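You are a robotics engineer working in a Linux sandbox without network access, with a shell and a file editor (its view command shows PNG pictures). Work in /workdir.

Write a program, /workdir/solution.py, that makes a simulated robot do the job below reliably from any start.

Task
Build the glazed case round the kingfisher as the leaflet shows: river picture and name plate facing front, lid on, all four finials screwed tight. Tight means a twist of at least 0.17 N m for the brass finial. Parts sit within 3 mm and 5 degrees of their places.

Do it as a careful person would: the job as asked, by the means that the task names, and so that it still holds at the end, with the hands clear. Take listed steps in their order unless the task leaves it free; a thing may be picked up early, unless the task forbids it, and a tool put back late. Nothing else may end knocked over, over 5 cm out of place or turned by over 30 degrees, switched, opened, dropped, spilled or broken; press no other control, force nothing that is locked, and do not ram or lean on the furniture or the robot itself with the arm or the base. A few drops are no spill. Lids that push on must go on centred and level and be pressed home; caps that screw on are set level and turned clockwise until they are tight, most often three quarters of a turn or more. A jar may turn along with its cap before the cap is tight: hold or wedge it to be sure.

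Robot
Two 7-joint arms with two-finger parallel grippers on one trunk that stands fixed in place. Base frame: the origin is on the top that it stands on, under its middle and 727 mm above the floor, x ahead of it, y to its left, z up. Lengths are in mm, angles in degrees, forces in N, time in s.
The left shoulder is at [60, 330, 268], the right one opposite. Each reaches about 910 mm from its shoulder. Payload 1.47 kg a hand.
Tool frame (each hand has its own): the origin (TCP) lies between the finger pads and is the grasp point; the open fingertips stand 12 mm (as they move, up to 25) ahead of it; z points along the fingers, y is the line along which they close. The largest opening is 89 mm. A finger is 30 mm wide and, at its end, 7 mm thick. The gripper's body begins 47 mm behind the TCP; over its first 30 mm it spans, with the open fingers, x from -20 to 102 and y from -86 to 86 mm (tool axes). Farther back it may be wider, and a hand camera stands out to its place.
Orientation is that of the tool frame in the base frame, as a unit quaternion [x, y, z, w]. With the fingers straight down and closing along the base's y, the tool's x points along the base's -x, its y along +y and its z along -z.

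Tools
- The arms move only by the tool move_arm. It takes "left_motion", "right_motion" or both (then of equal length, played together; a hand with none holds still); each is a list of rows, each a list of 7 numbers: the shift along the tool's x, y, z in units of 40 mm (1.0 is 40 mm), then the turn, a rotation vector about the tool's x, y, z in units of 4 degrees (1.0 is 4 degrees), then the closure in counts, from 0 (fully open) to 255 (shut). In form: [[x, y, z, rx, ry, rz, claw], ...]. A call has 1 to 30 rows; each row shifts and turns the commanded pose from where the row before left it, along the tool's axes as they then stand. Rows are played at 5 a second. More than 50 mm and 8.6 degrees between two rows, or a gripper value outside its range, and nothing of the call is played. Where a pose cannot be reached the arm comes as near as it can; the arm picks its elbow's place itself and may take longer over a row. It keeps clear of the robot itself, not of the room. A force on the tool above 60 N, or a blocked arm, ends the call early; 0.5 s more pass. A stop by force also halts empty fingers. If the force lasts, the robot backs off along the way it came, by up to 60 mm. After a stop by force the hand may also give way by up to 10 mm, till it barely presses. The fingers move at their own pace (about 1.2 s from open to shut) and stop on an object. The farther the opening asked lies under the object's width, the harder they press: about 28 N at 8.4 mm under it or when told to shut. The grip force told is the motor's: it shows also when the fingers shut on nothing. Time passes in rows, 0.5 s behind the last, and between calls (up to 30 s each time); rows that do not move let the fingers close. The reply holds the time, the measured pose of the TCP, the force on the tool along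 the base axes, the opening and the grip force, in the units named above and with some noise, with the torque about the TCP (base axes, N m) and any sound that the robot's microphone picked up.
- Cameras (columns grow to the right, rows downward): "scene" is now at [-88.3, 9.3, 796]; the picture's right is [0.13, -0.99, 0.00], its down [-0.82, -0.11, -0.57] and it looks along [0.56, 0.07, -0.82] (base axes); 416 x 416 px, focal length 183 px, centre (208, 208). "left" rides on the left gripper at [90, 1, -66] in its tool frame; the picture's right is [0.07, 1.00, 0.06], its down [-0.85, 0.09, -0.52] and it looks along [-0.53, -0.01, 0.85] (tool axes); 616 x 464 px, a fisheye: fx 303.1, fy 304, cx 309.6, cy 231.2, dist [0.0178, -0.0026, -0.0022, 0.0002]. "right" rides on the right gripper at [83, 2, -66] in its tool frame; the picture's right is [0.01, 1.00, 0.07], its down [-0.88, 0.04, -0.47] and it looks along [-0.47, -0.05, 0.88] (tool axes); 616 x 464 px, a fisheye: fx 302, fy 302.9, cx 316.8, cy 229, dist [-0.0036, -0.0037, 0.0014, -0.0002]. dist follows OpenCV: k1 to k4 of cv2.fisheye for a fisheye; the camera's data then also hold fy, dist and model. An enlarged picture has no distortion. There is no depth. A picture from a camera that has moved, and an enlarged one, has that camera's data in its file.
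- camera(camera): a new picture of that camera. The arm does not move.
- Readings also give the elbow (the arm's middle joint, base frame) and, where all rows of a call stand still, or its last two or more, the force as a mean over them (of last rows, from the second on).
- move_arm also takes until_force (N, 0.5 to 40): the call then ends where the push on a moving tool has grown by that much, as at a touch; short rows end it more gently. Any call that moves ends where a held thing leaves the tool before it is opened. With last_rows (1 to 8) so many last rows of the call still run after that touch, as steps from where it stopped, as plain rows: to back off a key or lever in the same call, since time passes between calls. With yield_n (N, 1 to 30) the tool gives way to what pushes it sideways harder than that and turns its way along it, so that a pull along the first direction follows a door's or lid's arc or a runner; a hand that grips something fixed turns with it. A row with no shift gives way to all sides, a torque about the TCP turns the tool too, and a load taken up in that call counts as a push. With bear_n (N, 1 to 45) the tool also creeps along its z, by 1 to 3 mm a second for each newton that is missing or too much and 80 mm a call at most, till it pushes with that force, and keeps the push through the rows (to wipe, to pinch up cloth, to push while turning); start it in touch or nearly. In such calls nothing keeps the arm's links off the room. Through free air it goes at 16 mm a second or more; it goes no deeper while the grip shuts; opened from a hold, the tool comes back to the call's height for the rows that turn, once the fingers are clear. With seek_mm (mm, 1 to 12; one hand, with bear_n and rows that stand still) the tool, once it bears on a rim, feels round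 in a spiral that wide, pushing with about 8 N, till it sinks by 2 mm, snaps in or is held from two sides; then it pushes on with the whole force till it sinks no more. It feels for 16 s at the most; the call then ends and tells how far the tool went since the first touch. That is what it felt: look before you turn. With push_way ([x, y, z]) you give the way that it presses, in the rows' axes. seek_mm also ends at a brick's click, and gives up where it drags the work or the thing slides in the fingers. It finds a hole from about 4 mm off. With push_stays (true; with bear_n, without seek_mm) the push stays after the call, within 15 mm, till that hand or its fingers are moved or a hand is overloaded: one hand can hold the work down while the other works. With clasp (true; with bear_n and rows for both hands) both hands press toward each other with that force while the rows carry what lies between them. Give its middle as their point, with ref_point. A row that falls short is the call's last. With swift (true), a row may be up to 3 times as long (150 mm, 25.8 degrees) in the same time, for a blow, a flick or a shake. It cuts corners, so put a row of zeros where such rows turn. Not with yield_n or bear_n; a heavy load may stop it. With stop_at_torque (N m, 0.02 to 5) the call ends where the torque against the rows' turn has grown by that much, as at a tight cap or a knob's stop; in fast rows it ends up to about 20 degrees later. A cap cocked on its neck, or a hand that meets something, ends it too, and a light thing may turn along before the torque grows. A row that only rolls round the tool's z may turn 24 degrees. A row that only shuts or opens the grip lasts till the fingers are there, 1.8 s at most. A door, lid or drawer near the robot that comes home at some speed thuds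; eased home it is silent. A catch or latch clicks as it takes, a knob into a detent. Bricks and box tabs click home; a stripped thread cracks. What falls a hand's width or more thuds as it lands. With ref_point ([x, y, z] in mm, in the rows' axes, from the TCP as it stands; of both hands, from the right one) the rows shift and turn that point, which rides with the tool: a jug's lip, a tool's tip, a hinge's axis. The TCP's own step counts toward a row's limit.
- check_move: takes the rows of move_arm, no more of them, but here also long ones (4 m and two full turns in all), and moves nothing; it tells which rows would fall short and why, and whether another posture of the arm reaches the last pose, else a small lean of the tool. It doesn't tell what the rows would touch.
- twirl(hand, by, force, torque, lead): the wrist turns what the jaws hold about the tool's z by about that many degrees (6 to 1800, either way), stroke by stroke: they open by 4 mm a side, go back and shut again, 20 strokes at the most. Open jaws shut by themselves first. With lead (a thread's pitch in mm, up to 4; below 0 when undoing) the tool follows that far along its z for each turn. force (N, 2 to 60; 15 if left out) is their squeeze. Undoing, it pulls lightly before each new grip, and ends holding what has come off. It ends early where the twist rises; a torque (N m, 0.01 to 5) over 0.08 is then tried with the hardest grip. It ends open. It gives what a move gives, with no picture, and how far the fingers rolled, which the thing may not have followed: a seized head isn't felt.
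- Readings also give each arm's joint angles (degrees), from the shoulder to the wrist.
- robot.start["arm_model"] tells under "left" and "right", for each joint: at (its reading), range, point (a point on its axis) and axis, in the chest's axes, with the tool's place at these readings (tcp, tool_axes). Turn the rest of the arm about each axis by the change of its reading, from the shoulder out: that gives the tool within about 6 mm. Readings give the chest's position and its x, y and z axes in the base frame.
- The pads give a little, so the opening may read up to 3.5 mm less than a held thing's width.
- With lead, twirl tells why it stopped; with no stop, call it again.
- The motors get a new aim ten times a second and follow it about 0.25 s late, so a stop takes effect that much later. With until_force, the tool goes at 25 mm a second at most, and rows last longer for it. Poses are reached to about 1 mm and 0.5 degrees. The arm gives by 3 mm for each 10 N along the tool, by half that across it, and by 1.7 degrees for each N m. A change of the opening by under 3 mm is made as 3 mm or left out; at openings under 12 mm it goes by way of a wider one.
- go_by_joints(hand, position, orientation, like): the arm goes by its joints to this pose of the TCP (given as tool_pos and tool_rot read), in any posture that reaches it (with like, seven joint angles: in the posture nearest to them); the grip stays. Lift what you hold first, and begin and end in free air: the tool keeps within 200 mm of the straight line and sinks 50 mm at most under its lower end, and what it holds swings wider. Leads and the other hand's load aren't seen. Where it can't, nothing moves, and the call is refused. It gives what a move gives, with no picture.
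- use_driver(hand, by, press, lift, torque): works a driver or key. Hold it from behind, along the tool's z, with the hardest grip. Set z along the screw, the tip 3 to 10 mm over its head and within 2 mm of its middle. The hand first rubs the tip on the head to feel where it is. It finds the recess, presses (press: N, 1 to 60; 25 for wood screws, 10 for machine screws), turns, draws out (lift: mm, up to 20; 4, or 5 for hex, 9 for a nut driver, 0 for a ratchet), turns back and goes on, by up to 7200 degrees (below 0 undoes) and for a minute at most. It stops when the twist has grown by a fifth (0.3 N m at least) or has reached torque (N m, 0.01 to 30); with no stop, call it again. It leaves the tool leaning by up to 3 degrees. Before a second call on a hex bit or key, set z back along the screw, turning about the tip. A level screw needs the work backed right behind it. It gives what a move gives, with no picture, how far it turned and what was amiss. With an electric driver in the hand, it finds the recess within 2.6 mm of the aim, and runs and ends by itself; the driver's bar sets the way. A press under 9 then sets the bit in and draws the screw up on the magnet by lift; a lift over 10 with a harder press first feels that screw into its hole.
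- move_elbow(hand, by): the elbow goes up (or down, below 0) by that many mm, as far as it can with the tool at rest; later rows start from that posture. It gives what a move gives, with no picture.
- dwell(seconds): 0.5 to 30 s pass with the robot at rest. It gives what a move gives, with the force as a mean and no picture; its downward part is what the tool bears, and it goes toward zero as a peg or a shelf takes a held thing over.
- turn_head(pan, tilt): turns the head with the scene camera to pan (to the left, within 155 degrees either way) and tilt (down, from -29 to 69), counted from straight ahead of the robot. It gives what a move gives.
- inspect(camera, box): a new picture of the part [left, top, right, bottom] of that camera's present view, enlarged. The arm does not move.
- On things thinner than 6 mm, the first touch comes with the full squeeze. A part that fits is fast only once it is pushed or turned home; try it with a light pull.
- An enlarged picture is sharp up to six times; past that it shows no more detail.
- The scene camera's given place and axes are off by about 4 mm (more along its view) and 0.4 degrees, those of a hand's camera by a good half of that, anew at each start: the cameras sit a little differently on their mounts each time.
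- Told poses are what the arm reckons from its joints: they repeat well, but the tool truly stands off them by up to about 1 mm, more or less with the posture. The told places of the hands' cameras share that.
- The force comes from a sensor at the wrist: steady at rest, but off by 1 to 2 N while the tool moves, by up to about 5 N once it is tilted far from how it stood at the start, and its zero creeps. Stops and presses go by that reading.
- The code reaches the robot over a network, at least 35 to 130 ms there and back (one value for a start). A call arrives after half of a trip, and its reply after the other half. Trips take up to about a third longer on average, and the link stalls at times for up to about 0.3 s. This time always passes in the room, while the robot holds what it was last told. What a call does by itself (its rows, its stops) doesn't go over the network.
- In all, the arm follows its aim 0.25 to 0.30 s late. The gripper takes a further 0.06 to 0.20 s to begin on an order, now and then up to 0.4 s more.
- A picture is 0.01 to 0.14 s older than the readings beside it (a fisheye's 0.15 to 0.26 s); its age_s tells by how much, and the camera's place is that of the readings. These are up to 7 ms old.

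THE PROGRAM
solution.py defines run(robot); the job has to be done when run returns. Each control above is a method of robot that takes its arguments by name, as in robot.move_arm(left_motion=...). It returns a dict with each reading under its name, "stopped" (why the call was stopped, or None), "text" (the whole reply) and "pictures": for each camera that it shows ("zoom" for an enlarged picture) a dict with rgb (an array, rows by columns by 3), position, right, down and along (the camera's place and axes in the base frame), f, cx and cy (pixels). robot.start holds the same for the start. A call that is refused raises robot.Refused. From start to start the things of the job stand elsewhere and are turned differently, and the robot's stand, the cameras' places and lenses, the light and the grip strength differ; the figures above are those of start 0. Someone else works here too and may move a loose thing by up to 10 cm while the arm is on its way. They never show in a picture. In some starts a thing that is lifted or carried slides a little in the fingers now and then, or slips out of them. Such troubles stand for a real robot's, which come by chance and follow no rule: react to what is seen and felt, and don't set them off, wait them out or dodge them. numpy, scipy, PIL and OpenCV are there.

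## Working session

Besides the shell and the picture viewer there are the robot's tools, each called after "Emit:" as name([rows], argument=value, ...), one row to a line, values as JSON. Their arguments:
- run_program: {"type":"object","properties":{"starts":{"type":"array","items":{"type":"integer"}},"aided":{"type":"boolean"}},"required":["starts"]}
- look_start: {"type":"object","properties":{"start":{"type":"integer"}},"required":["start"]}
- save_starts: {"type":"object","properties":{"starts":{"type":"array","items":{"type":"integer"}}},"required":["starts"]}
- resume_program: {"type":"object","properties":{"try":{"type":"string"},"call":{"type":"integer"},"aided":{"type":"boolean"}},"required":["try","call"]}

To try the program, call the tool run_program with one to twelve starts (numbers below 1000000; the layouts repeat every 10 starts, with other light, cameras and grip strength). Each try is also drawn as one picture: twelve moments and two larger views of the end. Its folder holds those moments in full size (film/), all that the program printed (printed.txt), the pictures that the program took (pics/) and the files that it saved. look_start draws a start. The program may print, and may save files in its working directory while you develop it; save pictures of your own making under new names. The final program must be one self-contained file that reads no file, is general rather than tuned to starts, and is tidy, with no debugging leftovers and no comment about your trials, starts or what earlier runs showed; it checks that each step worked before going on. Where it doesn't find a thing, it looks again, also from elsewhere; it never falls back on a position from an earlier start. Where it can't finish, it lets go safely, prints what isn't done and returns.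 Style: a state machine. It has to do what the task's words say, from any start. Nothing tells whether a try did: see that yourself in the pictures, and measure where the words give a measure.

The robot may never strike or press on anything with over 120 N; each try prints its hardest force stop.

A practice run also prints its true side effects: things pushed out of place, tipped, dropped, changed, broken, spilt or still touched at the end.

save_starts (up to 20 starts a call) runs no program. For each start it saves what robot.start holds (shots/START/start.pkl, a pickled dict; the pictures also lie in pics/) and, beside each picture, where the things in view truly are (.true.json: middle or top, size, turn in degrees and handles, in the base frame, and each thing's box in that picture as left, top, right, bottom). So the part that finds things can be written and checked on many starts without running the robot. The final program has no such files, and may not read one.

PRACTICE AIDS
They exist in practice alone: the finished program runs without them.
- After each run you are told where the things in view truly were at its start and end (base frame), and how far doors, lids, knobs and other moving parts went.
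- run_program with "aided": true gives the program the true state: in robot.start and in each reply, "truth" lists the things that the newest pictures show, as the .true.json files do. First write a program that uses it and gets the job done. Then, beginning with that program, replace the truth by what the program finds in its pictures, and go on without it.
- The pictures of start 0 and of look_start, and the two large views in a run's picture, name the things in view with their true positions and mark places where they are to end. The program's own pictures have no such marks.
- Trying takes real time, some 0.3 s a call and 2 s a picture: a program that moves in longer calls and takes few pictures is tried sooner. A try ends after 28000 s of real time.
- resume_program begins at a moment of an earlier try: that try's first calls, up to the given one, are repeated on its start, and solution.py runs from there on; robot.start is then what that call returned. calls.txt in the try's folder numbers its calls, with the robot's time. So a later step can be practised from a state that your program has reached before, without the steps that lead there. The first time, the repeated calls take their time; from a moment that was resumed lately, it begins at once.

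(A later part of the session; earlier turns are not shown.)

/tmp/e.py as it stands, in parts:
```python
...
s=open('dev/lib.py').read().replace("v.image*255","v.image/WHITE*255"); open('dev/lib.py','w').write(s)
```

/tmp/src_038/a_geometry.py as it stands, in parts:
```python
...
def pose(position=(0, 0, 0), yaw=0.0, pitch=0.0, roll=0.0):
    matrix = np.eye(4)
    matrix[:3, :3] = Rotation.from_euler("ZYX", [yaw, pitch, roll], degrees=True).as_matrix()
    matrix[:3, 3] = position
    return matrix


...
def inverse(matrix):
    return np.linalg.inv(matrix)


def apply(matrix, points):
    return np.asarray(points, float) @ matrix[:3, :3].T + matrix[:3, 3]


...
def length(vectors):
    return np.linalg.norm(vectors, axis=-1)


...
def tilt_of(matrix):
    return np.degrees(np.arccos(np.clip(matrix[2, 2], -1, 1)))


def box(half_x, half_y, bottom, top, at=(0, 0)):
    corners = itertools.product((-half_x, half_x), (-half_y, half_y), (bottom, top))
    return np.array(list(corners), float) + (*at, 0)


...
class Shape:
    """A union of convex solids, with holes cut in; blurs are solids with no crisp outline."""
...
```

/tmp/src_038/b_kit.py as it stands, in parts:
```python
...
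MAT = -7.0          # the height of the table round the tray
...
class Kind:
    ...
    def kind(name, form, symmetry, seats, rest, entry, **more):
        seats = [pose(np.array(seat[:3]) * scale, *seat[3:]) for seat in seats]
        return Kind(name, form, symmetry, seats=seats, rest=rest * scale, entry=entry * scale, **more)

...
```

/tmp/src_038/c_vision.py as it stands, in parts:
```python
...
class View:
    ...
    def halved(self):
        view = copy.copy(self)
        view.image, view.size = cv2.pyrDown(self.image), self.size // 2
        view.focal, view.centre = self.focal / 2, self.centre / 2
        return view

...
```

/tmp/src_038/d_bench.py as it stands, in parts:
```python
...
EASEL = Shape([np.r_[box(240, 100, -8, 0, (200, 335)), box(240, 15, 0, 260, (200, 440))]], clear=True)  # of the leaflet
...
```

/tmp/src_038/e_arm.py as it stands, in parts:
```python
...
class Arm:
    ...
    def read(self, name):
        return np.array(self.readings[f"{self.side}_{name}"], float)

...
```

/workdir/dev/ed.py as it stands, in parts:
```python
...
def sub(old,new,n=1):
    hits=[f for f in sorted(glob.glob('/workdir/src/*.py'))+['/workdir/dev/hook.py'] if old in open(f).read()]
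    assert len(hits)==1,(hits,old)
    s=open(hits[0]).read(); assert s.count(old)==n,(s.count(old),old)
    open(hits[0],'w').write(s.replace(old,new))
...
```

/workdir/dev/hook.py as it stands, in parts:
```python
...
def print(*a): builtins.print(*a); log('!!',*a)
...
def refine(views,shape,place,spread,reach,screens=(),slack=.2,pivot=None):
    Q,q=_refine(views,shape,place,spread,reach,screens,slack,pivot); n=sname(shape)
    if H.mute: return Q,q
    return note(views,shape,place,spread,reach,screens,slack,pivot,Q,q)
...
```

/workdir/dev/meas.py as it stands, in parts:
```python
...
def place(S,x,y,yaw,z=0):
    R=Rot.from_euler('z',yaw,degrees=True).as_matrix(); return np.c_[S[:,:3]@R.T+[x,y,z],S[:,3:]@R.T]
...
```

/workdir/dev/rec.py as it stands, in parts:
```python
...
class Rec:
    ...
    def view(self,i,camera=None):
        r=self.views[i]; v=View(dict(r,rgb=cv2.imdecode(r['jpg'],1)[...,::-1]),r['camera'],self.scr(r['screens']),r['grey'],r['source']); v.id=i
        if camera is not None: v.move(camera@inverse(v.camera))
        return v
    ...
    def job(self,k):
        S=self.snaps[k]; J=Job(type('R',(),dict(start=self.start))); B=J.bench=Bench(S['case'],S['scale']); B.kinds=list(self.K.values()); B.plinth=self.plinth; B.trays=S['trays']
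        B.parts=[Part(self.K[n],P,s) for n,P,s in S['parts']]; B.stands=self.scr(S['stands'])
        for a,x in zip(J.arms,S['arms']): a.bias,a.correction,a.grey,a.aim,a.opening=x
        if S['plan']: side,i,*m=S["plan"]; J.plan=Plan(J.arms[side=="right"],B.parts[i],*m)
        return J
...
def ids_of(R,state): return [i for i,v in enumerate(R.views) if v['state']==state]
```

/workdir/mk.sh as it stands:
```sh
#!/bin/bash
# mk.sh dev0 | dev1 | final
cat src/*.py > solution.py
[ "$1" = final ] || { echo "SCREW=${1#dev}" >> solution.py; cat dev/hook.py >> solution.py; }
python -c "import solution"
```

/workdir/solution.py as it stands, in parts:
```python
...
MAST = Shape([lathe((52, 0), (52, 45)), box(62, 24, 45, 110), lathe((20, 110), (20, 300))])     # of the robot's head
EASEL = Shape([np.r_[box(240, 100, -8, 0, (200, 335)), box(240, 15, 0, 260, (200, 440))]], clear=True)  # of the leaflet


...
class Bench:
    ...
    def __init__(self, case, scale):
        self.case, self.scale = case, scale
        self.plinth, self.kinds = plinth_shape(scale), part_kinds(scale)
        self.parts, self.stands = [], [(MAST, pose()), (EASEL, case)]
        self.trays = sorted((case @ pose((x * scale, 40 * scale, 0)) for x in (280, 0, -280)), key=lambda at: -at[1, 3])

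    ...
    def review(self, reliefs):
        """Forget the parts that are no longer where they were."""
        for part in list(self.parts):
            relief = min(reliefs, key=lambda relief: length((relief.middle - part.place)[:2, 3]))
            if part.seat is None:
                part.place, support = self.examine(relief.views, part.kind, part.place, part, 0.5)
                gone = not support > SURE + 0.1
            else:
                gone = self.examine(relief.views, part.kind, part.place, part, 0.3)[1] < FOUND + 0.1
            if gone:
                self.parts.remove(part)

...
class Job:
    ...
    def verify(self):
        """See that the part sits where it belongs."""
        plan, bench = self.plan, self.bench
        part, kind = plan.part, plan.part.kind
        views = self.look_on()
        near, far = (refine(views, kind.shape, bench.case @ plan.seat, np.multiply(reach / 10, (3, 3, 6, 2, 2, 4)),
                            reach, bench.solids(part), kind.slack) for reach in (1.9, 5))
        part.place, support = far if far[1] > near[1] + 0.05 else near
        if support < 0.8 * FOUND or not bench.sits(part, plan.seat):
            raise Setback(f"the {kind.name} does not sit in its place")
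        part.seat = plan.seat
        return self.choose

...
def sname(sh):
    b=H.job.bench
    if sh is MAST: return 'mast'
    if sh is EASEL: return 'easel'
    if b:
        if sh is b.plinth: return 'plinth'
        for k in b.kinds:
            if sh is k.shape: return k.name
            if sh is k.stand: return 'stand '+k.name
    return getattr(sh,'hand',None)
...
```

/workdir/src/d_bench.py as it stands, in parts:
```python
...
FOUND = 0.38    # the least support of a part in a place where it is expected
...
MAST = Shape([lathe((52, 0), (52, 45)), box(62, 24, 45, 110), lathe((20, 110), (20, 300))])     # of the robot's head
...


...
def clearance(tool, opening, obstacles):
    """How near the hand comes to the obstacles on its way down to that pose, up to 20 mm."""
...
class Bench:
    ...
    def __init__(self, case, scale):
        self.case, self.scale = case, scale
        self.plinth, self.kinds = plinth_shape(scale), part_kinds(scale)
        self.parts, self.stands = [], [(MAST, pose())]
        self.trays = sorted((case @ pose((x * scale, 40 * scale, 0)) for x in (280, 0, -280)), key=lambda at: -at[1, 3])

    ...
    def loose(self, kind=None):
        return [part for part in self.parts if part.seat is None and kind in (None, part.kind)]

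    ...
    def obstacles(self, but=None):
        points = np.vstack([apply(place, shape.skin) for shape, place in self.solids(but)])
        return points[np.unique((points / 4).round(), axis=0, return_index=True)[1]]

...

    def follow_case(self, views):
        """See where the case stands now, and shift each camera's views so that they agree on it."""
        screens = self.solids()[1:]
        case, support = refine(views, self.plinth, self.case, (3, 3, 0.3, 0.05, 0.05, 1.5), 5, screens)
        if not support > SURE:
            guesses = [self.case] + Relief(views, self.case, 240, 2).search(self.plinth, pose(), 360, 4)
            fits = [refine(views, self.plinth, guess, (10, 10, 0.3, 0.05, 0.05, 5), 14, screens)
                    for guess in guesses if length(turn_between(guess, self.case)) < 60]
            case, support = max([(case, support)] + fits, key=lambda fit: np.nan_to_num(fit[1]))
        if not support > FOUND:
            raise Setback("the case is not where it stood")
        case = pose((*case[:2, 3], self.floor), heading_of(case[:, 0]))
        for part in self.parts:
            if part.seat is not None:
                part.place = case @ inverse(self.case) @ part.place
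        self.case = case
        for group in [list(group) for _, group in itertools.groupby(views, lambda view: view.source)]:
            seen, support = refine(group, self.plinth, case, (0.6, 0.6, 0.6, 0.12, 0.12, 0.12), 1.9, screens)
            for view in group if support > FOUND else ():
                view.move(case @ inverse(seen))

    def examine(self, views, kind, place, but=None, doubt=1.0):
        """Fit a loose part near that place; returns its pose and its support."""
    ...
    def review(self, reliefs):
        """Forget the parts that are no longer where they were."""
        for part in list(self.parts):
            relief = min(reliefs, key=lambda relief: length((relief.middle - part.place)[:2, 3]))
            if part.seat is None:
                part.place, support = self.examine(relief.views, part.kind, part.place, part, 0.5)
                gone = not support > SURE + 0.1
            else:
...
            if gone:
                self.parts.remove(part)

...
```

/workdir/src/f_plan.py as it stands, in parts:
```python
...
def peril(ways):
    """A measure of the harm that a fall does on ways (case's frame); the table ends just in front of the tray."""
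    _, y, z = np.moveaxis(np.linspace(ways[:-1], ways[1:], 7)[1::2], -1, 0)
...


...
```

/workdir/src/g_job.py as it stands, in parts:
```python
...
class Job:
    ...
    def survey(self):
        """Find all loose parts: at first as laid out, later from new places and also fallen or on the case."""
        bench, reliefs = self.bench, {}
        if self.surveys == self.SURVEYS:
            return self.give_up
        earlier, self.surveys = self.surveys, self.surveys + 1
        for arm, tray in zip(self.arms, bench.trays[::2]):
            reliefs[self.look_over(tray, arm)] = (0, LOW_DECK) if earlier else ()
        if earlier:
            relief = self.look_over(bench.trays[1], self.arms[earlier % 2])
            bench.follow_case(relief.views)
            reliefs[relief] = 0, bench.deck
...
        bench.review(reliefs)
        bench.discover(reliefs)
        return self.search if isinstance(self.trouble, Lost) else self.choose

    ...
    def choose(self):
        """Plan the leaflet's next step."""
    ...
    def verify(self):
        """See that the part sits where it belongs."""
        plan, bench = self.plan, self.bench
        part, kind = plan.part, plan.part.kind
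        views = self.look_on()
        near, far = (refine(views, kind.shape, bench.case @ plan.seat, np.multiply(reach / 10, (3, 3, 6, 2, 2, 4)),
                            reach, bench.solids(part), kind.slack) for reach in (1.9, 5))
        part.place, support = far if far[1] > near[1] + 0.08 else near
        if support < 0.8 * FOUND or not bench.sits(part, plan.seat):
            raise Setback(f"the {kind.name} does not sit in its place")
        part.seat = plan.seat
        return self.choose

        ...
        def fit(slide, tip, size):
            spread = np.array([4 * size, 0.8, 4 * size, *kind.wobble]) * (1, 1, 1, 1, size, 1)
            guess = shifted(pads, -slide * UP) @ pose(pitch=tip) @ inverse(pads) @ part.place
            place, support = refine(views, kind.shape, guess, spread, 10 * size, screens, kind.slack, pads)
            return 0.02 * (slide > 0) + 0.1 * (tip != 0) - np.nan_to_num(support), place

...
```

View /workdir/pics/m.png

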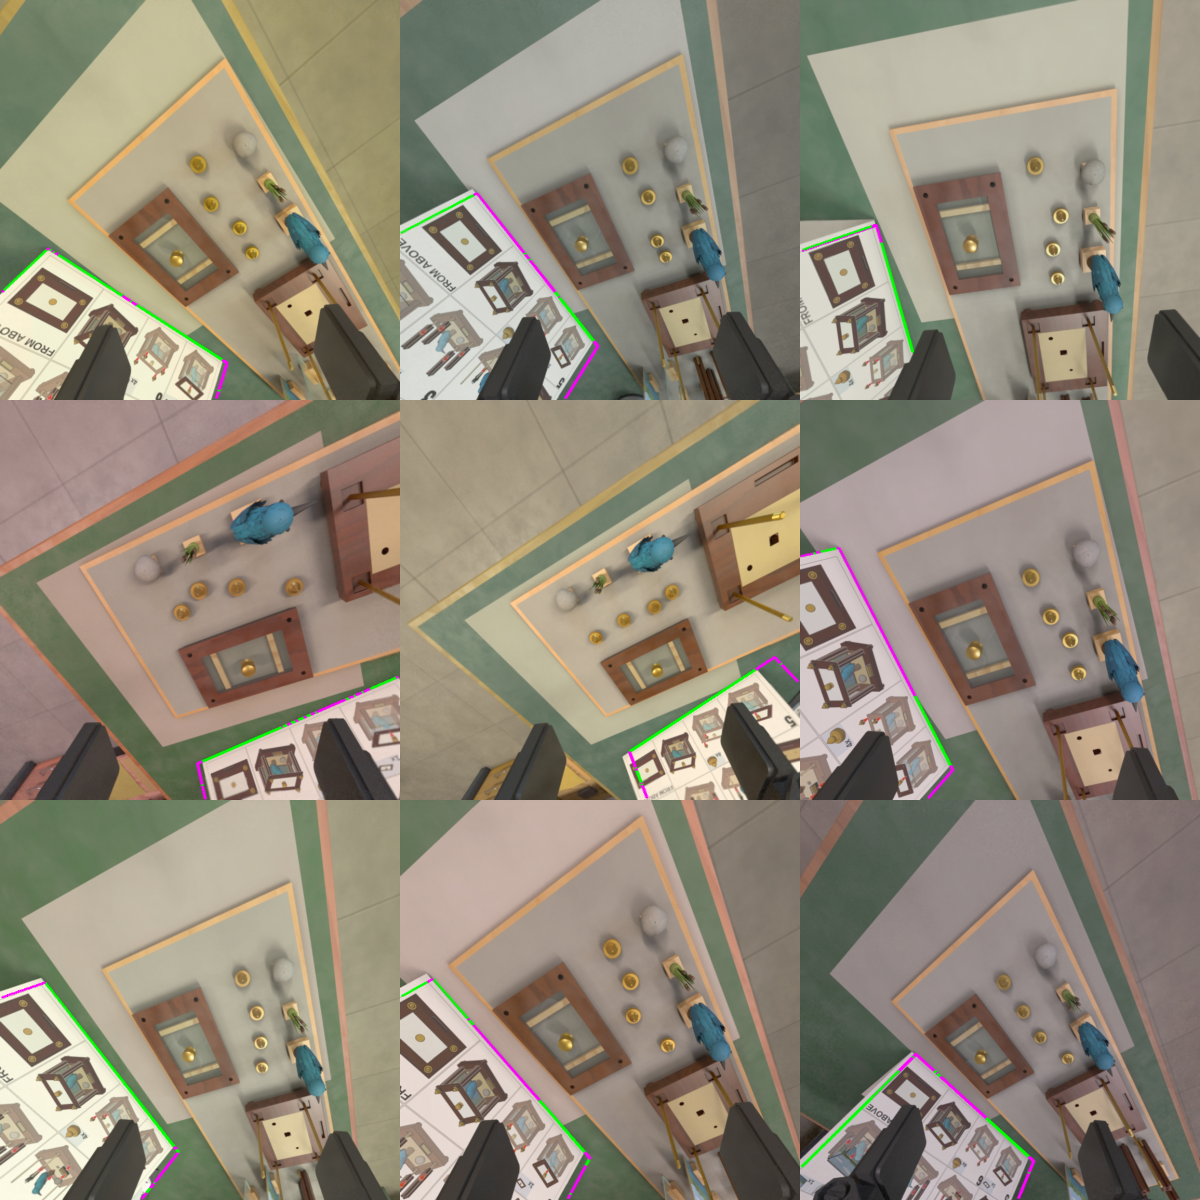

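```bash
cd /workdir && cat dev/ed.py && python - <<'E'
exec(open('dev/ed.py').read())
sub('''EASEL = Shape([np.r_[box(240, 100, -8, 0, (200, 335)), box(240, 15, 0, 260, (200, 440))]], clear=True)  # of the leaflet
''','''LEAFLET = Shape([apply(pose(roll=-30), box(218, 2, 0, 305, (-218, 2)))])    # from its lower right corner
''')
sub('''[(MAST, pose()), (EASEL, case)]''','''[(MAST, pose())]''')
sub('''    def follow_case(self, views):''','''    def find_leaflet(self, views):
        """Add the leaflet, which stands behind the tray, to the things that the hands keep clear of."""
        views = [view.halved() for view in views]
        guesses = [self.case @ pose((x, y, MAT), yaw)
                   for x, y, yaw in itertools.product((310, 370, 430), (245, 280, 315, 350), (-8, 0, 8))]
        fits = [refine(views, LEAFLET, at, (40, 20, 0.1, 0.1, 0.1, 6), 30, slack=1.0, pivot=at) for at in guesses]
        self.stands.append((LEAFLET, max(fits, key=lambda fit: np.nan_to_num(fit[1]))[0]))

    def follow_case(self, views):''')
sub('''            reliefs[relief] = 0, bench.deck
        bench.review(reliefs)''','''            reliefs[relief] = 0, bench.deck
        if all(shape is not LEAFLET for shape, _ in bench.stands):
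            bench.find_leaflet(next(iter(reliefs)).views)
        bench.review(reliefs)''')
sub('''                gone = self.examine(relief.views, part.kind, part.place, part, 0.3)[1] < FOUND + 0.1
''','''                _, support = self.examine(relief.views, part.kind, part.place, part, 0.3)
                gone = support < (FOUND + 0.1 if part.kind.sheet else 0.8 * FOUND)
''')
sub('''far if far[1] > near[1] + 0.05 else near''','''far if far[1] > near[1] + 0.08 else near''')
sub('''    """A measure of the harm that a fall does on ways (case's frame); the table ends just in front of the tray."""
    _, y, z = np.moveaxis(np.linspace(ways[:-1], ways[1:], 7)[1::2], -1, 0)
    return (length(np.diff(ways, axis=0)) * (0.05 + np.exp(-(y + 90).clip(0) / (15 + 0.45 * z)).mean(0))).sum(0)
''','''    """A measure of the harm that a fall does on ways (case's frame); the table ends just in front of the tray."""
    _, y, z = np.moveaxis(np.linspace(ways[:-1], ways[1:], 7)[1::2], -1, 0)
    front, back = (np.exp(-margin.clip(0) / (15 + 0.45 * z)).mean(0) for margin in (y + 90, 190 - y))
    return (length(np.diff(ways, axis=0)) * (0.03 + front + 0.25 * back)).sum(0)
''')
E
sed -i "s/if sh is EASEL: return 'easel'/if sh is LEAFLET: return 'leaflet'/" dev/hook.py
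sed -i "s/EASEL if n=='easel' else/LEAFLET if n=='leaflet' else Shape([np.r_[box(240,100,-8,0,(200,335)),box(240,15,0,260,(200,440))]],clear=True) if n=='easel' else/" dev/rec.py
grep -n EASEL src/* dev/hook.py dev/rec.py; cat dev/plan_test.py; grep -n "!!\|SURVEY\|SEARCH" runs/038_start125/log.txt | head -30
```

```text
import glob
def sub(old,new,n=1):
    hits=[f for f in sorted(glob.glob('/workdir/src/*.py'))+['/workdir/dev/hook.py'] if old in open(f).read()]
    assert len(hits)==1,(hits,old)
    s=open(hits[0]).read(); assert s.count(old)==n,(s.count(old),old)
    open(hits[0],'w').write(s.replace(old,new))
def method(name,new,indent=4):
    """replace a def (to the next line of the same or lower indent)"""
    import re
    pat=re.compile(r'^%sdef %s\(.*?\n(?=\n+ {0,%d}\S|\n*\Z)'%(' '*indent,name,indent),re.S|re.M)
    hits=[f for f in sorted(glob.glob('/workdir/src/*.py')) if pat.search(open(f).read())]
    assert len(hits)==1,(hits,name)
    s=open(hits[0]).read(); assert len(pat.findall(s))==1,name
    open(hits[0],'w').write(pat.sub(lambda m:new.lstrip('\n'),s))
exec(open('dev/rec.py').read())
for n in runs(*sys.argv[1:]):
    R=Rec(n); J=R.job(0); B=J.bench; ps=B.parts; B.parts=[]; B.stands=[(MAST,pose()),(EASEL,B.case)]; print(n)
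    for p in ps: B.add(p)
    while True:
        try:
            if J.choose()!=J.approach: break
        except Setback as e: print('FAIL %s'%e); break
        p=J.plan; a=p.arm; a.aim=shifted(p.home@p.grasp,25*UP); t0=time.time(); w=low_way(B,p); t0=time.time()-t0; C=B.obstacles(p.part); S=p.part.kind.shape
        W=[a.aim]+w; room=min([min(clearance(T,p.width,C),S.gap(apply(p.grasp@inverse(T),C)).min()) for A,Z in zip(W,W[1:]) if length((A-Z)[:2,3])>1 for T in np.linspace(A,Z,15)],default=99)
        print(' %-4s %s%2.0f'%(p.part.kind.name[:3],a.side[0],180-tilt_of(p.grasp)),*['(%.0f %.0f %.0f)'%(*(inverse(B.case)@T@inverse(p.grasp))[:2,3],apply(inverse(B.case)@T@inverse(p.grasp),S.corners)[:,2].min()) for T in W],'>',p.seat[:2,3].round(),'room %.0f %.1fs'%(room,t0),flush=True)
        p.part.seat=p.seat; p.part.place=B.case@p.seat
4:SURVEY  #49 t 66 real 80
165:!! lift: the part slipped out of the fingers
170:SURVEY  #294 t 322 real 477
173:!! choose: no kingfisher is to be seen
176:SURVEY  #441 t 396 real 686
178:SEARCH  #588 t 500 real 904
181:!! choose: no hand can take the kingfisher to its place
184:SURVEY  #588 t 500 real 905
187:!! choose: no hand can take the kingfisher to its place
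190:SURVEY  #735 t 601 real 1073
193:!! choose: no hand can take the kingfisher to its place
196:SURVEY  #882 t 675 real 1234
199:!! choose: no hand can take the kingfisher to its place
202:!! Not done: kingfisher x 1, pillar x 4, backdrop x 1, wide pane x 1, narrow pane x 2, lid x 1, finial x 4
203:!! sim 752 real 1382 press None
```

```bash
cd /workdir && sed -i 's/B.stands=\[(MAST,pose()),(EASEL,B.case)\]; print(n)/B.stands=[(MAST,pose())]; B.find_leaflet([R.view(i) for i in ids_of(R,"survey")[:4]]); print(n)/' dev/plan_test.py && (python dev/plan_test.py 038_start128 > /tmp/p1.txt 2>&1 & python - <<'E'
exec(open('dev/rec.py').read())
R=Rec('038_start125'); J=R.job(len(R.snaps)-1); B=J.bench
B.stands=[(s,P) for s,P in B.stands if not s.clear]
B.find_leaflet([R.view(i) for i in ids_of(R,'survey')[:4]])
print([(p.kind.name,apply(inverse(B.case),p.place[:3,3]).round(),round(tilt_of(p.place))) for p in B.loose() if p.kind.name=='kingfisher'])
t0=time.time()
try:
    J.choose(); p=J.plan; print(p.arm.side,p.width,tilt_of(p.home@p.grasp),bool(p.relay),p.aside,clearance(p.home@p.grasp,p.opening,B.obstacles(p.part)))
except Setback as e: print('FAIL',e)
print(time.time()-t0)
E
wait); cat /tmp/p1.txt
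```

```text
[('kingfisher', array([178., 231.,   3.]), 88)]
left 24.669004346618095 175.59650656244312 True None 14.112322433413112
4.433919668197632
038_start128
 nam  l 0 (-332 -70 30) (-332 -70 139) (-262 70 139) (-52 0 139) > [  0. -71.] room 15 0.5s
 peb  l12 (323 -64 29) (323 -64 35) (358 41 35) (358 41 43) (78 146 43) > [-39. -11.] room 16 0.3s
 ree  l24 (258 -64 30) (258 -64 33) (258 -29 33) (258 -29 43) (118 76 43) > [50. 20.] room 17 0.3s
 kin  l12 (184 -64 28) (184 -64 33) (184 111 33) (184 111 74) (44 111 74) > [11. -0.] room 10 0.3s
 pil  r 0 (-171 5 25) (-171 5 36) (-136 40 36) (-136 40 137) (-66 110 137) > [78. 48.] room 15 0.4s
 pil  r 0 (-171 -56 25) (-171 -56 36) (-136 14 36) (-136 14 67) (-66 14 67) > [ 78. -48.] room 15 0.5s
 pil  r 0 (-255 -63 25) (-255 -63 46) (-185 -28 46) (-185 -28 49) (-80 7 49) > [-78. -48.] room 13 0.4s
 pil  r 0 (-248 -11 25) (-248 -11 36) (-143 24 36) (-143 24 93) (-108 59 93) > [-78.  48.] room 15 0.3s
 bac  r 0 (-194 83 29) (-194 83 36) (-124 83 36) (-124 83 46) (-19 83 46) > [ 0. 48.] room 14 0.3s
 wid  r 0 (-231 152 29) (-231 152 36) (-56 152 36) > [  0. -48.] room 14 0.2s
 nar  r12 (-337 82 29) (-337 82 36) (-127 82 36) (-127 82 46) (48 82 46) > [78. -0.] room 14 0.2s
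 nar  r12 (-337 9 30) (-337 9 36) (-127 114 36) (-127 114 70) (-92 79 70) > [-78.   0.] room 14 0.3s
 lid  l 0 (249 120 32) (249 120 49) (109 155 49) (109 155 184) (74 120 184) > [0. 0.] room 15 0.2s
 fin  l 0 (226 17 25) (226 17 33) (191 87 33) (191 87 80) (156 87 80) > [78. 48.] room 14 0.3s
 fin  l 0 (321 -5 25) (321 -5 41) (181 65 41) (181 65 93) (146 65 93) > [ 78. -48.] room 15 0.2s
 fin  l 0 (272 -5 25) (272 -5 33) (167 100 33) (167 100 132) (-8 100 132) > [-78. -48.] room 14 0.2s
 fin  l12 (153 -6 25) (153 -6 33) (153 134 33) (153 134 107) (-22 134 107) > [-78.  48.] room 11 0.3s
```

```bash
cd /workdir && ./mk.sh final && python dev/unused.py; awk 'length>120' solution.py; ./mk.sh dev1; rm -rf /tmp/src_039; cp -r src /tmp/src_039; du -sh runs; df -h . | tail -1
```

```text
fn run
24G	runs
/dev/vda        252G   26G   56G  32% /
```

Emit:
run_program(starts=[131,132,133,135,136,137,138,139])

```text
start 131: the program ran to its end; ended at 1654 s after 884 calls; force stops 0; side effects: none; picture: runs/039_start131/film.png
truly, at the start (base frame, mm): case plinth middle [451.0, -5.0, 92.0], turned 37.0 degrees; grooved pillar middle [331.0, -140.0, 67.0], turned 130.0 degrees; grooved pillar middle [302.0, -178.0, 67.0], turned -144.0 degrees; grooved pillar middle [291.0, -109.0, 67.0], turned 124.0 degrees; grooved pillar middle [248.0, -163.0, 67.0], turned -15.0 degrees; painted backdrop middle [159.0, -14.0, 69.0], turned 37.0 degrees; narrow pane middle [114.0, -137.0, 69.0], turned 37.0 degrees; narrow pane middle [160.0, -198.0, 69.0], turned 37.0 degrees; wide pane middle [232.0, -48.0, 69.0], turned 37.0 degrees; kingfisher middle [629.0, 54.0, 66.0], turned 37.0 degrees; reed tuft middle [701.0, 109.0, 56.0], turned -52.0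 degrees; river pebble middle [755.0, 149.0, 22.0], turned -162.0 degrees; kingfisher name plate middle [214.0, -263.0, 21.0], turned -145.0 degrees; case lid middle [579.0, 256.0, 26.0], turned 37.0 degrees; brass finial middle [584.0, 98.0, 16.0], turned -129.0 degrees; brass finial middle [611.0, 125.0, 16.0], turned -34.0 degrees
truly, at the end (base frame, mm): case plinth middle [451.0, -4.0, 92.0], turned 37.0 degrees; grooved pillar middle [352.0, -7.0, 99.0], turned -142.0 degrees; grooved pillar middle [411.0, -87.0, 99.0], turned -146.0 degrees; grooved pillar middle [482.0, 91.0, 99.0], turned 37.0 degrees; grooved pillar middle [541.0, 12.0, 99.0], turned 38.0 degrees; painted backdrop middle [417.0, 42.0, 101.0], turned 37.0 degrees; narrow pane middle [512.0, 52.0, 101.0], turned -53.0 degrees; narrow pane middle [382.0, -46.0, 101.0], turned 127.0 degrees; wide pane middle [477.0, -38.0, 101.0], turned 37.0 degrees; kingfisher middle [444.0, 1.0, 85.0], turned 37.0 degrees; reed tuft middle [475.0, 49.0, 78.0], turned 60.0 degrees; river pebble middle [422.0, -31.0, 45.0], turned 121.0 degrees; kingfisher name plate middle [491.0, -56.0, 44.0], turned 37.0 degrees; case lid middle [446.0, 3.0, 179.0], turned 37.0 degrees; brass finial middle [351.0, -7.0, 184.0], turned -54.0 degrees; brass finial middle [411.0, -86.0, 184.0], turned -8.0 degrees
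The case is built and all four finials are tight.
sim 1654 real 3187 press None

start 132: the program ran to its end; ended at 1731 s after 870 calls; force stops 0; side effects: none; picture: runs/039_start132/film.png
truly, at the start (base frame, mm): case plinth middle [535.0, -4.0, 88.0], turned 54.0 degrees; grooved pillar middle [451.0, -179.0, 64.0], turned -118.0 degrees; grooved pillar middle [418.0, -217.0, 64.0], turned 58.0 degrees; grooved pillar middle [422.0, -136.0, 64.0], turned 148.0 degrees; grooved pillar middle [386.0, -184.0, 64.0], turned 119.0 degrees; painted backdrop middle [343.0, -106.0, 66.0], turned 54.0 degrees; narrow pane middle [257.0, -222.0, 66.0], turned 54.0 degrees; narrow pane middle [317.0, -266.0, 66.0], turned 54.0 degrees; wide pane middle [264.0, -94.0, 66.0], turned 54.0 degrees; kingfisher middle [684.0, 100.0, 63.0], turned 54.0 degrees; reed tuft middle [736.0, 171.0, 53.0], turned 17.0 degrees; river pebble middle [775.0, 224.0, 20.0], turned 2.0 degrees; kingfisher name plate middle [385.0, -311.0, 19.0], turned -126.0 degrees; case lid middle [581.0, 275.0, 24.0], turned 54.0 degrees; brass finial middle [628.0, 126.0, 14.0], turned -109.0 degrees; brass finial middle [659.0, 172.0, 14.0], turned -97.0 degrees
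truly, at the end (base frame, mm): case plinth middle [530.0, 0.0, 88.0], turned 52.0 degrees; grooved pillar middle [610.0, 38.0, 95.0], turned -128.0 degrees; grooved pillar middle [437.0, -28.0, 95.0], turned 52.0 degrees; grooved pillar middle [534.0, 97.0, 95.0], turned 144.0 degrees; grooved pillar middle [514.0, -88.0, 95.0], turned -130.0 degrees; painted backdrop middle [486.0, 34.0, 97.0], turned 52.0 degrees; narrow pane middle [573.0, 68.0, 97.0], turned -38.0 degrees; narrow pane middle [476.0, -58.0, 97.0], turned -38.0 degrees; wide pane middle [562.0, -25.0, 97.0], turned 53.0 degrees; kingfisher middle [523.0, 2.0, 82.0], turned 53.0 degrees; reed tuft middle [539.0, 56.0, 75.0], turned 126.0 degrees; river pebble middle [509.0, -34.0, 42.0], turned -79.0 degrees; kingfisher name plate middle [581.0, -39.0, 42.0], turned 52.0 degrees; case lid middle [524.0, 5.0, 173.0], turned 52.0 degrees; brass finial middle [437.0, -29.0, 178.0], turned -65.0 degrees; brass finial middle [611.0, 37.0, 178.0], turned -66.0 degrees
The case is built and all four finials are tight.
sim 1731 real 3168 press None

start 133: the program ran to its end; ended at 2212 s after 1589 calls; force stops 0; side effects: none; picture: runs/039_start133/film.png
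truly, at the start (base frame, mm): case plinth middle [456.0, 20.0, 88.0], turned 39.0 degrees; grooved pillar middle [342.0, -144.0, 64.0], turned -153.0 degrees; grooved pillar middle [287.0, -189.0, 64.0], turned -102.0 degrees; grooved pillar middle [322.0, -98.0, 64.0], turned -154.0 degrees; grooved pillar middle [275.0, -111.0, 64.0], turned 77.0 degrees; painted backdrop middle [239.0, -32.0, 66.0], turned 39.0 degrees; narrow pane middle [124.0, -126.0, 66.0], turned 39.0 degrees; narrow pane middle [173.0, -186.0, 66.0], turned 39.0 degrees; wide pane middle [164.0, -1.0, 66.0], turned 39.0 degrees; kingfisher middle [630.0, 87.0, 63.0], turned 39.0 degrees; reed tuft middle [701.0, 144.0, 52.0], turned -152.0 degrees; river pebble middle [752.0, 187.0, 18.0], turned 150.0 degrees; kingfisher name plate middle [230.0, -248.0, 18.0], turned -141.0 degrees; case lid middle [572.0, 286.0, 22.0], turned 39.0 degrees; brass finial middle [553.0, 151.0, 12.0], turned 114.0 degrees; brass finial middle [630.0, 176.0, 12.0], turned -147.0 degrees
truly, at the end (base frame, mm): case plinth middle [456.0, 21.0, 88.0], turned 40.0 degrees; grooved pillar middle [421.0, -64.0, 95.0], turned -141.0 degrees; grooved pillar middle [357.0, 13.0, 95.0], turned -50.0 degrees; grooved pillar middle [545.0, 41.0, 95.0], turned 130.0 degrees; grooved pillar middle [482.0, 117.0, 95.0], turned 129.0 degrees; painted backdrop middle [420.0, 65.0, 97.0], turned 40.0 degrees; narrow pane middle [514.0, 79.0, 97.0], turned -50.0 degrees; narrow pane middle [389.0, -25.0, 97.0], turned -50.0 degrees; wide pane middle [483.0, -11.0, 97.0], turned 40.0 degrees; kingfisher middle [449.0, 25.0, 82.0], turned 38.0 degrees; reed tuft middle [477.0, 76.0, 75.0], turned -57.0 degrees; river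 pebble middle [428.0, -8.0, 41.0], turned 75.0 degrees; kingfisher name plate middle [498.0, -30.0, 41.0], turned 40.0 degrees; case lid middle [451.0, 26.0, 175.0], turned 40.0 degrees; brass finial middle [420.0, -64.0, 181.0], turned 98.0 degrees; brass finial middle [356.0, 13.0, 181.0], turned -117.0 degrees
approach: go_by_joints was refused: it found no way there; nothing moved
lift: the part slipped out of the fingers
approach: the finial is not where it was
screw: the finial does not get tight
The case is built and all four finials are tight.
sim 2212 real 4009 press 54 N

start 135: the program ran to its end; ended at 1999 s after 1108 calls; force stops 0; side effects: none; picture: runs/039_start135/film.png
truly, at the start (base frame, mm): case plinth middle [436.0, 48.0, 91.0], turned 46.0 degrees; grooved pillar middle [362.0, -121.0, 67.0], turned -127.0 degrees; grooved pillar middle [306.0, -137.0, 67.0], turned -112.0 degrees; grooved pillar middle [316.0, -80.0, 67.0], turned 62.0 degrees; grooved pillar middle [266.0, -110.0, 67.0], turned -71.0 degrees; painted backdrop middle [233.0, -27.0, 69.0], turned 46.0 degrees; narrow pane middle [132.0, -130.0, 69.0], turned 46.0 degrees; narrow pane middle [186.0, -182.0, 69.0], turned 46.0 degrees; wide pane middle [157.0, -5.0, 69.0], turned 46.0 degrees; kingfisher middle [597.0, 131.0, 66.0], turned 46.0 degrees; reed tuft middle [658.0, 195.0, 56.0], turned -90.0 degrees; river pebble middle [704.0, 242.0, 23.0], turned 55.0 degrees; kingfisher name plate middle [248.0, -235.0, 23.0], turned -134.0 degrees; case lid middle [519.0, 317.0, 27.0], turned 46.0 degrees; brass finial middle [544.0, 177.0, 17.0], turned -32.0 degrees; brass finial middle [563.0, 208.0, 17.0], turned 5.0 degrees
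truly, at the end (base frame, mm): case plinth middle [435.0, 49.0, 91.0], turned 46.0 degrees; grooved pillar middle [341.0, 30.0, 98.0], turned -43.0 degrees; grooved pillar middle [520.0, 78.0, 98.0], turned -44.0 degrees; grooved pillar middle [450.0, 145.0, 98.0], turned 46.0 degrees; grooved pillar middle [411.0, -36.0, 98.0], turned -45.0 degrees; painted backdrop middle [396.0, 87.0, 100.0], turned 46.0 degrees; narrow pane middle [485.0, 111.0, 100.0], turned -44.0 degrees; narrow pane middle [376.0, -3.0, 100.0], turned 136.0 degrees; wide pane middle [465.0, 21.0, 100.0], turned 46.0 degrees; kingfisher middle [429.0, 52.0, 85.0], turned 46.0 degrees; reed tuft middle [450.0, 104.0, 78.0], turned 79.0 degrees; river pebble middle [412.0, 18.0, 46.0], turned -106.0 degrees; kingfisher name plate middle [482.0, 5.0, 45.0], turned 46.0 degrees; case lid middle [431.0, 53.0, 175.0], turned 46.0 degrees; brass finial middle [341.0, 30.0, 181.0], turned -113.0 degrees; brass finial middle [410.0, -37.0, 181.0], turned -99.0 degrees
lift: the part slipped out of the fingers
The case is built and all four finials are tight.
sim 1999 real 3919 press None

start 136: the program ran to its end; ended at 1840 s after 1033 calls; force stops 0; side effects: none; picture: runs/039_start136/film.png
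truly, at the start (base frame, mm): case plinth middle [442.0, -10.0, 89.0], turned 39.0 degrees; grooved pillar middle [346.0, -169.0, 65.0], turned -145.0 degrees; grooved pillar middle [285.0, -215.0, 65.0], turned 55.0 degrees; grooved pillar middle [300.0, -129.0, 65.0], turned -116.0 degrees; grooved pillar middle [255.0, -148.0, 65.0], turned -37.0 degrees; painted backdrop middle [232.0, -61.0, 67.0], turned 39.0 degrees; narrow pane middle [120.0, -152.0, 67.0], turned 39.0 degrees; narrow pane middle [167.0, -210.0, 67.0], turned 39.0 degrees; wide pane middle [159.0, -30.0, 67.0], turned 39.0 degrees; kingfisher middle [612.0, 55.0, 64.0], turned 39.0 degrees; reed tuft middle [680.0, 110.0, 54.0], turned 41.0 degrees; river pebble middle [731.0, 152.0, 21.0], turned 66.0 degrees; kingfisher name plate middle [223.0, -270.0, 20.0], turned -141.0 degrees; case lid middle [555.0, 249.0, 25.0], turned 39.0 degrees; brass finial middle [564.0, 86.0, 15.0], turned 76.0 degrees; brass finial middle [612.0, 120.0, 15.0], turned -55.0 degrees
truly, at the end (base frame, mm): case plinth middle [443.0, -10.0, 89.0], turned 39.0 degrees; grooved pillar middle [530.0, 8.0, 96.0], turned -48.0 degrees; grooved pillar middle [407.0, -92.0, 96.0], turned 39.0 degrees; grooved pillar middle [346.0, -16.0, 96.0], turned 132.0 degrees; grooved pillar middle [469.0, 84.0, 96.0], turned -50.0 degrees; painted backdrop middle [408.0, 34.0, 98.0], turned 39.0 degrees; narrow pane middle [500.0, 46.0, 98.0], turned 129.0 degrees; narrow pane middle [377.0, -54.0, 98.0], turned -51.0 degrees; wide pane middle [469.0, -42.0, 98.0], turned 39.0 degrees; kingfisher middle [436.0, -5.0, 82.0], turned 39.0 degrees; reed tuft middle [464.0, 43.0, 76.0], turned 141.0 degrees; river pebble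 middle [415.0, -37.0, 43.0], turned -10.0 degrees; kingfisher name plate middle [483.0, -59.0, 43.0], turned 39.0 degrees; case lid middle [438.0, -5.0, 173.0], turned 40.0 degrees; brass finial middle [346.0, -16.0, 179.0], turned 27.0 degrees; brass finial middle [407.0, -91.0, 179.0], turned -36.0 degrees
lift: the part slipped out of the fingers
The case is built and all four finials are tight.
sim 1840 real 3394 press None

start 137: the program ran to its end; ended at 1805 s after 1047 calls; force stops 0; side effects: none; picture: runs/039_start137/film.png
truly, at the start (base frame, mm): case plinth middle [445.0, 30.0, 90.0], turned 44.0 degrees; grooved pillar middle [356.0, -125.0, 67.0], turned -136.0 degrees; grooved pillar middle [331.0, -162.0, 67.0], turned 99.0 degrees; grooved pillar middle [310.0, -99.0, 67.0], turned -125.0 degrees; grooved pillar middle [271.0, -124.0, 67.0], turned 16.0 degrees; painted backdrop middle [241.0, -40.0, 68.0], turned 44.0 degrees; narrow pane middle [138.0, -140.0, 68.0], turned 44.0 degrees; narrow pane middle [189.0, -193.0, 68.0], turned 44.0 degrees; wide pane middle [165.0, -16.0, 68.0], turned 44.0 degrees; kingfisher middle [608.0, 108.0, 65.0], turned 44.0 degrees; reed tuft middle [671.0, 170.0, 55.0], turned 32.0 degrees; river pebble middle [718.0, 215.0, 23.0], turned 31.0 degrees; kingfisher name plate middle [250.0, -248.0, 22.0], turned -136.0 degrees; case lid middle [535.0, 296.0, 26.0], turned 44.0 degrees; brass finial middle [559.0, 162.0, 17.0], turned 159.0 degrees; brass finial middle [602.0, 188.0, 17.0], turned -10.0 degrees
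truly, at the end (base frame, mm): case plinth middle [444.0, 32.0, 90.0], turned 43.0 degrees; grooved pillar middle [414.0, -52.0, 97.0], turned -137.0 degrees; grooved pillar middle [348.0, 19.0, 97.0], turned 133.0 degrees; grooved pillar middle [530.0, 55.0, 97.0], turned -46.0 degrees; grooved pillar middle [464.0, 126.0, 97.0], turned 40.0 degrees; painted backdrop middle [406.0, 73.0, 99.0], turned 43.0 degrees; narrow pane middle [497.0, 91.0, 99.0], turned 133.0 degrees; narrow pane middle [381.0, -16.0, 99.0], turned -47.0 degrees; wide pane middle [471.0, 1.0, 99.0], turned 43.0 degrees; kingfisher middle [437.0, 35.0, 84.0], turned 43.0 degrees; reed tuft middle [462.0, 86.0, 77.0], turned -164.0 degrees; river pebble middle [418.0, 2.0, 45.0], turned -134.0 degrees; kingfisher name plate middle [487.0, -15.0, 44.0], turned 43.0 degrees; case lid middle [439.0, 37.0, 175.0], turned 43.0 degrees; brass finial middle [464.0, 126.0, 180.0], turned 148.0 degrees; brass finial middle [413.0, -52.0, 180.0], turned -21.0 degrees
lift: the part slipped out of the fingers
The case is built and all four finials are tight.
sim 1805 real 3547 press None

start 138: the program ran to its end; ended at 1733 s after 1019 calls; force stops 0; side effects: none; picture: runs/039_start138/film.png
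truly, at the start (base frame, mm): case plinth middle [466.0, 7.0, 87.0], turned 48.0 degrees; grooved pillar middle [386.0, -151.0, 64.0], turned -132.0 degrees; grooved pillar middle [335.0, -218.0, 64.0], turned -47.0 degrees; grooved pillar middle [342.0, -111.0, 64.0], turned -132.0 degrees; grooved pillar middle [301.0, -179.0, 64.0], turned -87.0 degrees; painted backdrop middle [266.0, -73.0, 66.0], turned 48.0 degrees; narrow pane middle [169.0, -178.0, 66.0], turned 48.0 degrees; narrow pane middle [224.0, -228.0, 66.0], turned 48.0 degrees; wide pane middle [190.0, -53.0, 66.0], turned 48.0 degrees; kingfisher middle [623.0, 95.0, 63.0], turned 42.0 degrees; reed tuft middle [683.0, 159.0, 53.0], turned 3.0 degrees; river pebble middle [726.0, 207.0, 20.0], turned -99.0 degrees; kingfisher name plate middle [287.0, -280.0, 20.0], turned -132.0 degrees; case lid middle [540.0, 277.0, 24.0], turned 48.0 degrees; brass finial middle [569.0, 120.0, 14.0], turned 23.0 degrees; brass finial middle [601.0, 190.0, 14.0], turned -118.0 degrees
truly, at the end (base frame, mm): case plinth middle [466.0, 8.0, 87.0], turned 47.0 degrees; grooved pillar middle [549.0, 38.0, 94.0], turned -43.0 degrees; grooved pillar middle [372.0, -12.0, 94.0], turned -42.0 degrees; grooved pillar middle [478.0, 103.0, 94.0], turned -135.0 degrees; grooved pillar middle [443.0, -77.0, 94.0], turned -134.0 degrees; painted backdrop middle [425.0, 45.0, 96.0], turned 48.0 degrees; narrow pane middle [514.0, 70.0, 96.0], turned 139.0 degrees; narrow pane middle [408.0, -44.0, 96.0], turned -43.0 degrees; wide pane middle [496.0, -20.0, 96.0], turned 48.0 degrees; kingfisher middle [458.0, 11.0, 81.0], turned 48.0 degrees; reed tuft middle [479.0, 63.0, 75.0], turned 165.0 degrees; river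 pebble middle [442.0, -23.0, 42.0], turned 141.0 degrees; kingfisher name plate middle [513.0, -36.0, 42.0], turned 47.0 degrees; case lid middle [461.0, 13.0, 171.0], turned 47.0 degrees; brass finial middle [372.0, -12.0, 177.0], turned 130.0 degrees; brass finial middle [478.0, 103.0, 177.0], turned 24.0 degrees
choose: no reed tuft is to be seen
The case is built and all four finials are tight.
sim 1732 real 3092 press None

start 139: the program ran to its end; ended at 1860 s after 1118 calls; force stops 0; side effects: none; picture: runs/039_start139/film.png
truly, at the start (base frame, mm): case plinth middle [538.0, 124.0, 87.0], turned 76.0 degrees; grooved pillar middle [540.0, -74.0, 63.0], turned -115.0 degrees; grooved pillar middle [527.0, -143.0, 63.0], turned -13.0 degrees; grooved pillar middle [498.0, -53.0, 63.0], turned -87.0 degrees; grooved pillar middle [471.0, -99.0, 63.0], turned -39.0 degrees; painted backdrop middle [324.0, -63.0, 65.0], turned 76.0 degrees; narrow pane middle [366.0, -184.0, 65.0], turned 76.0 degrees; narrow pane middle [438.0, -202.0, 65.0], turned 76.0 degrees; wide pane middle [400.0, -44.0, 65.0], turned 76.0 degrees; kingfisher middle [635.0, 277.0, 62.0], turned 76.0 degrees; reed tuft middle [656.0, 363.0, 51.0], turned 155.0 degrees; river pebble middle [671.0, 426.0, 19.0], turned -143.0 degrees; kingfisher name plate middle [519.0, -216.0, 18.0], turned -104.0 degrees; case lid middle [473.0, 398.0, 22.0], turned 76.0 degrees; brass finial middle [578.0, 266.0, 13.0], turned -52.0 degrees; brass finial middle [573.0, 337.0, 13.0], turned 76.0 degrees
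truly, at the end (base frame, mm): case plinth middle [538.0, 124.0, 87.0], turned 76.0 degrees; grooved pillar middle [597.0, 192.0, 93.0], turned -102.0 degrees; grooved pillar middle [465.0, 61.0, 93.0], turned 76.0 degrees; grooved pillar middle [559.0, 38.0, 93.0], turned -14.0 degrees; grooved pillar middle [502.0, 215.0, 93.0], turned 76.0 degrees; painted backdrop middle [484.0, 138.0, 95.0], turned 77.0 degrees; narrow pane middle [549.0, 202.0, 95.0], turned 166.0 degrees; narrow pane middle [512.0, 50.0, 95.0], turned -14.0 degrees; wide pane middle [579.0, 115.0, 95.0], turned 76.0 degrees; kingfisher middle [531.0, 124.0, 80.0], turned 79.0 degrees; reed tuft middle [523.0, 180.0, 74.0], turned -26.0 degrees; river pebble middle [532.0, 85.0, 41.0], turned 171.0 degrees; kingfisher name plate middle [600.0, 110.0, 40.0], turned 76.0 degrees; case lid middle [531.0, 126.0, 171.0], turned 76.0 degrees; brass finial middle [465.0, 61.0, 177.0], turned -142.0 degrees; brass finial middle [559.0, 38.0, 177.0], turned 50.0 degrees
insert: the finial does not find its way in
approach: the finial is not where it was
The case is built and all four finials are tight.
sim 1860 real 3538 press None
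```

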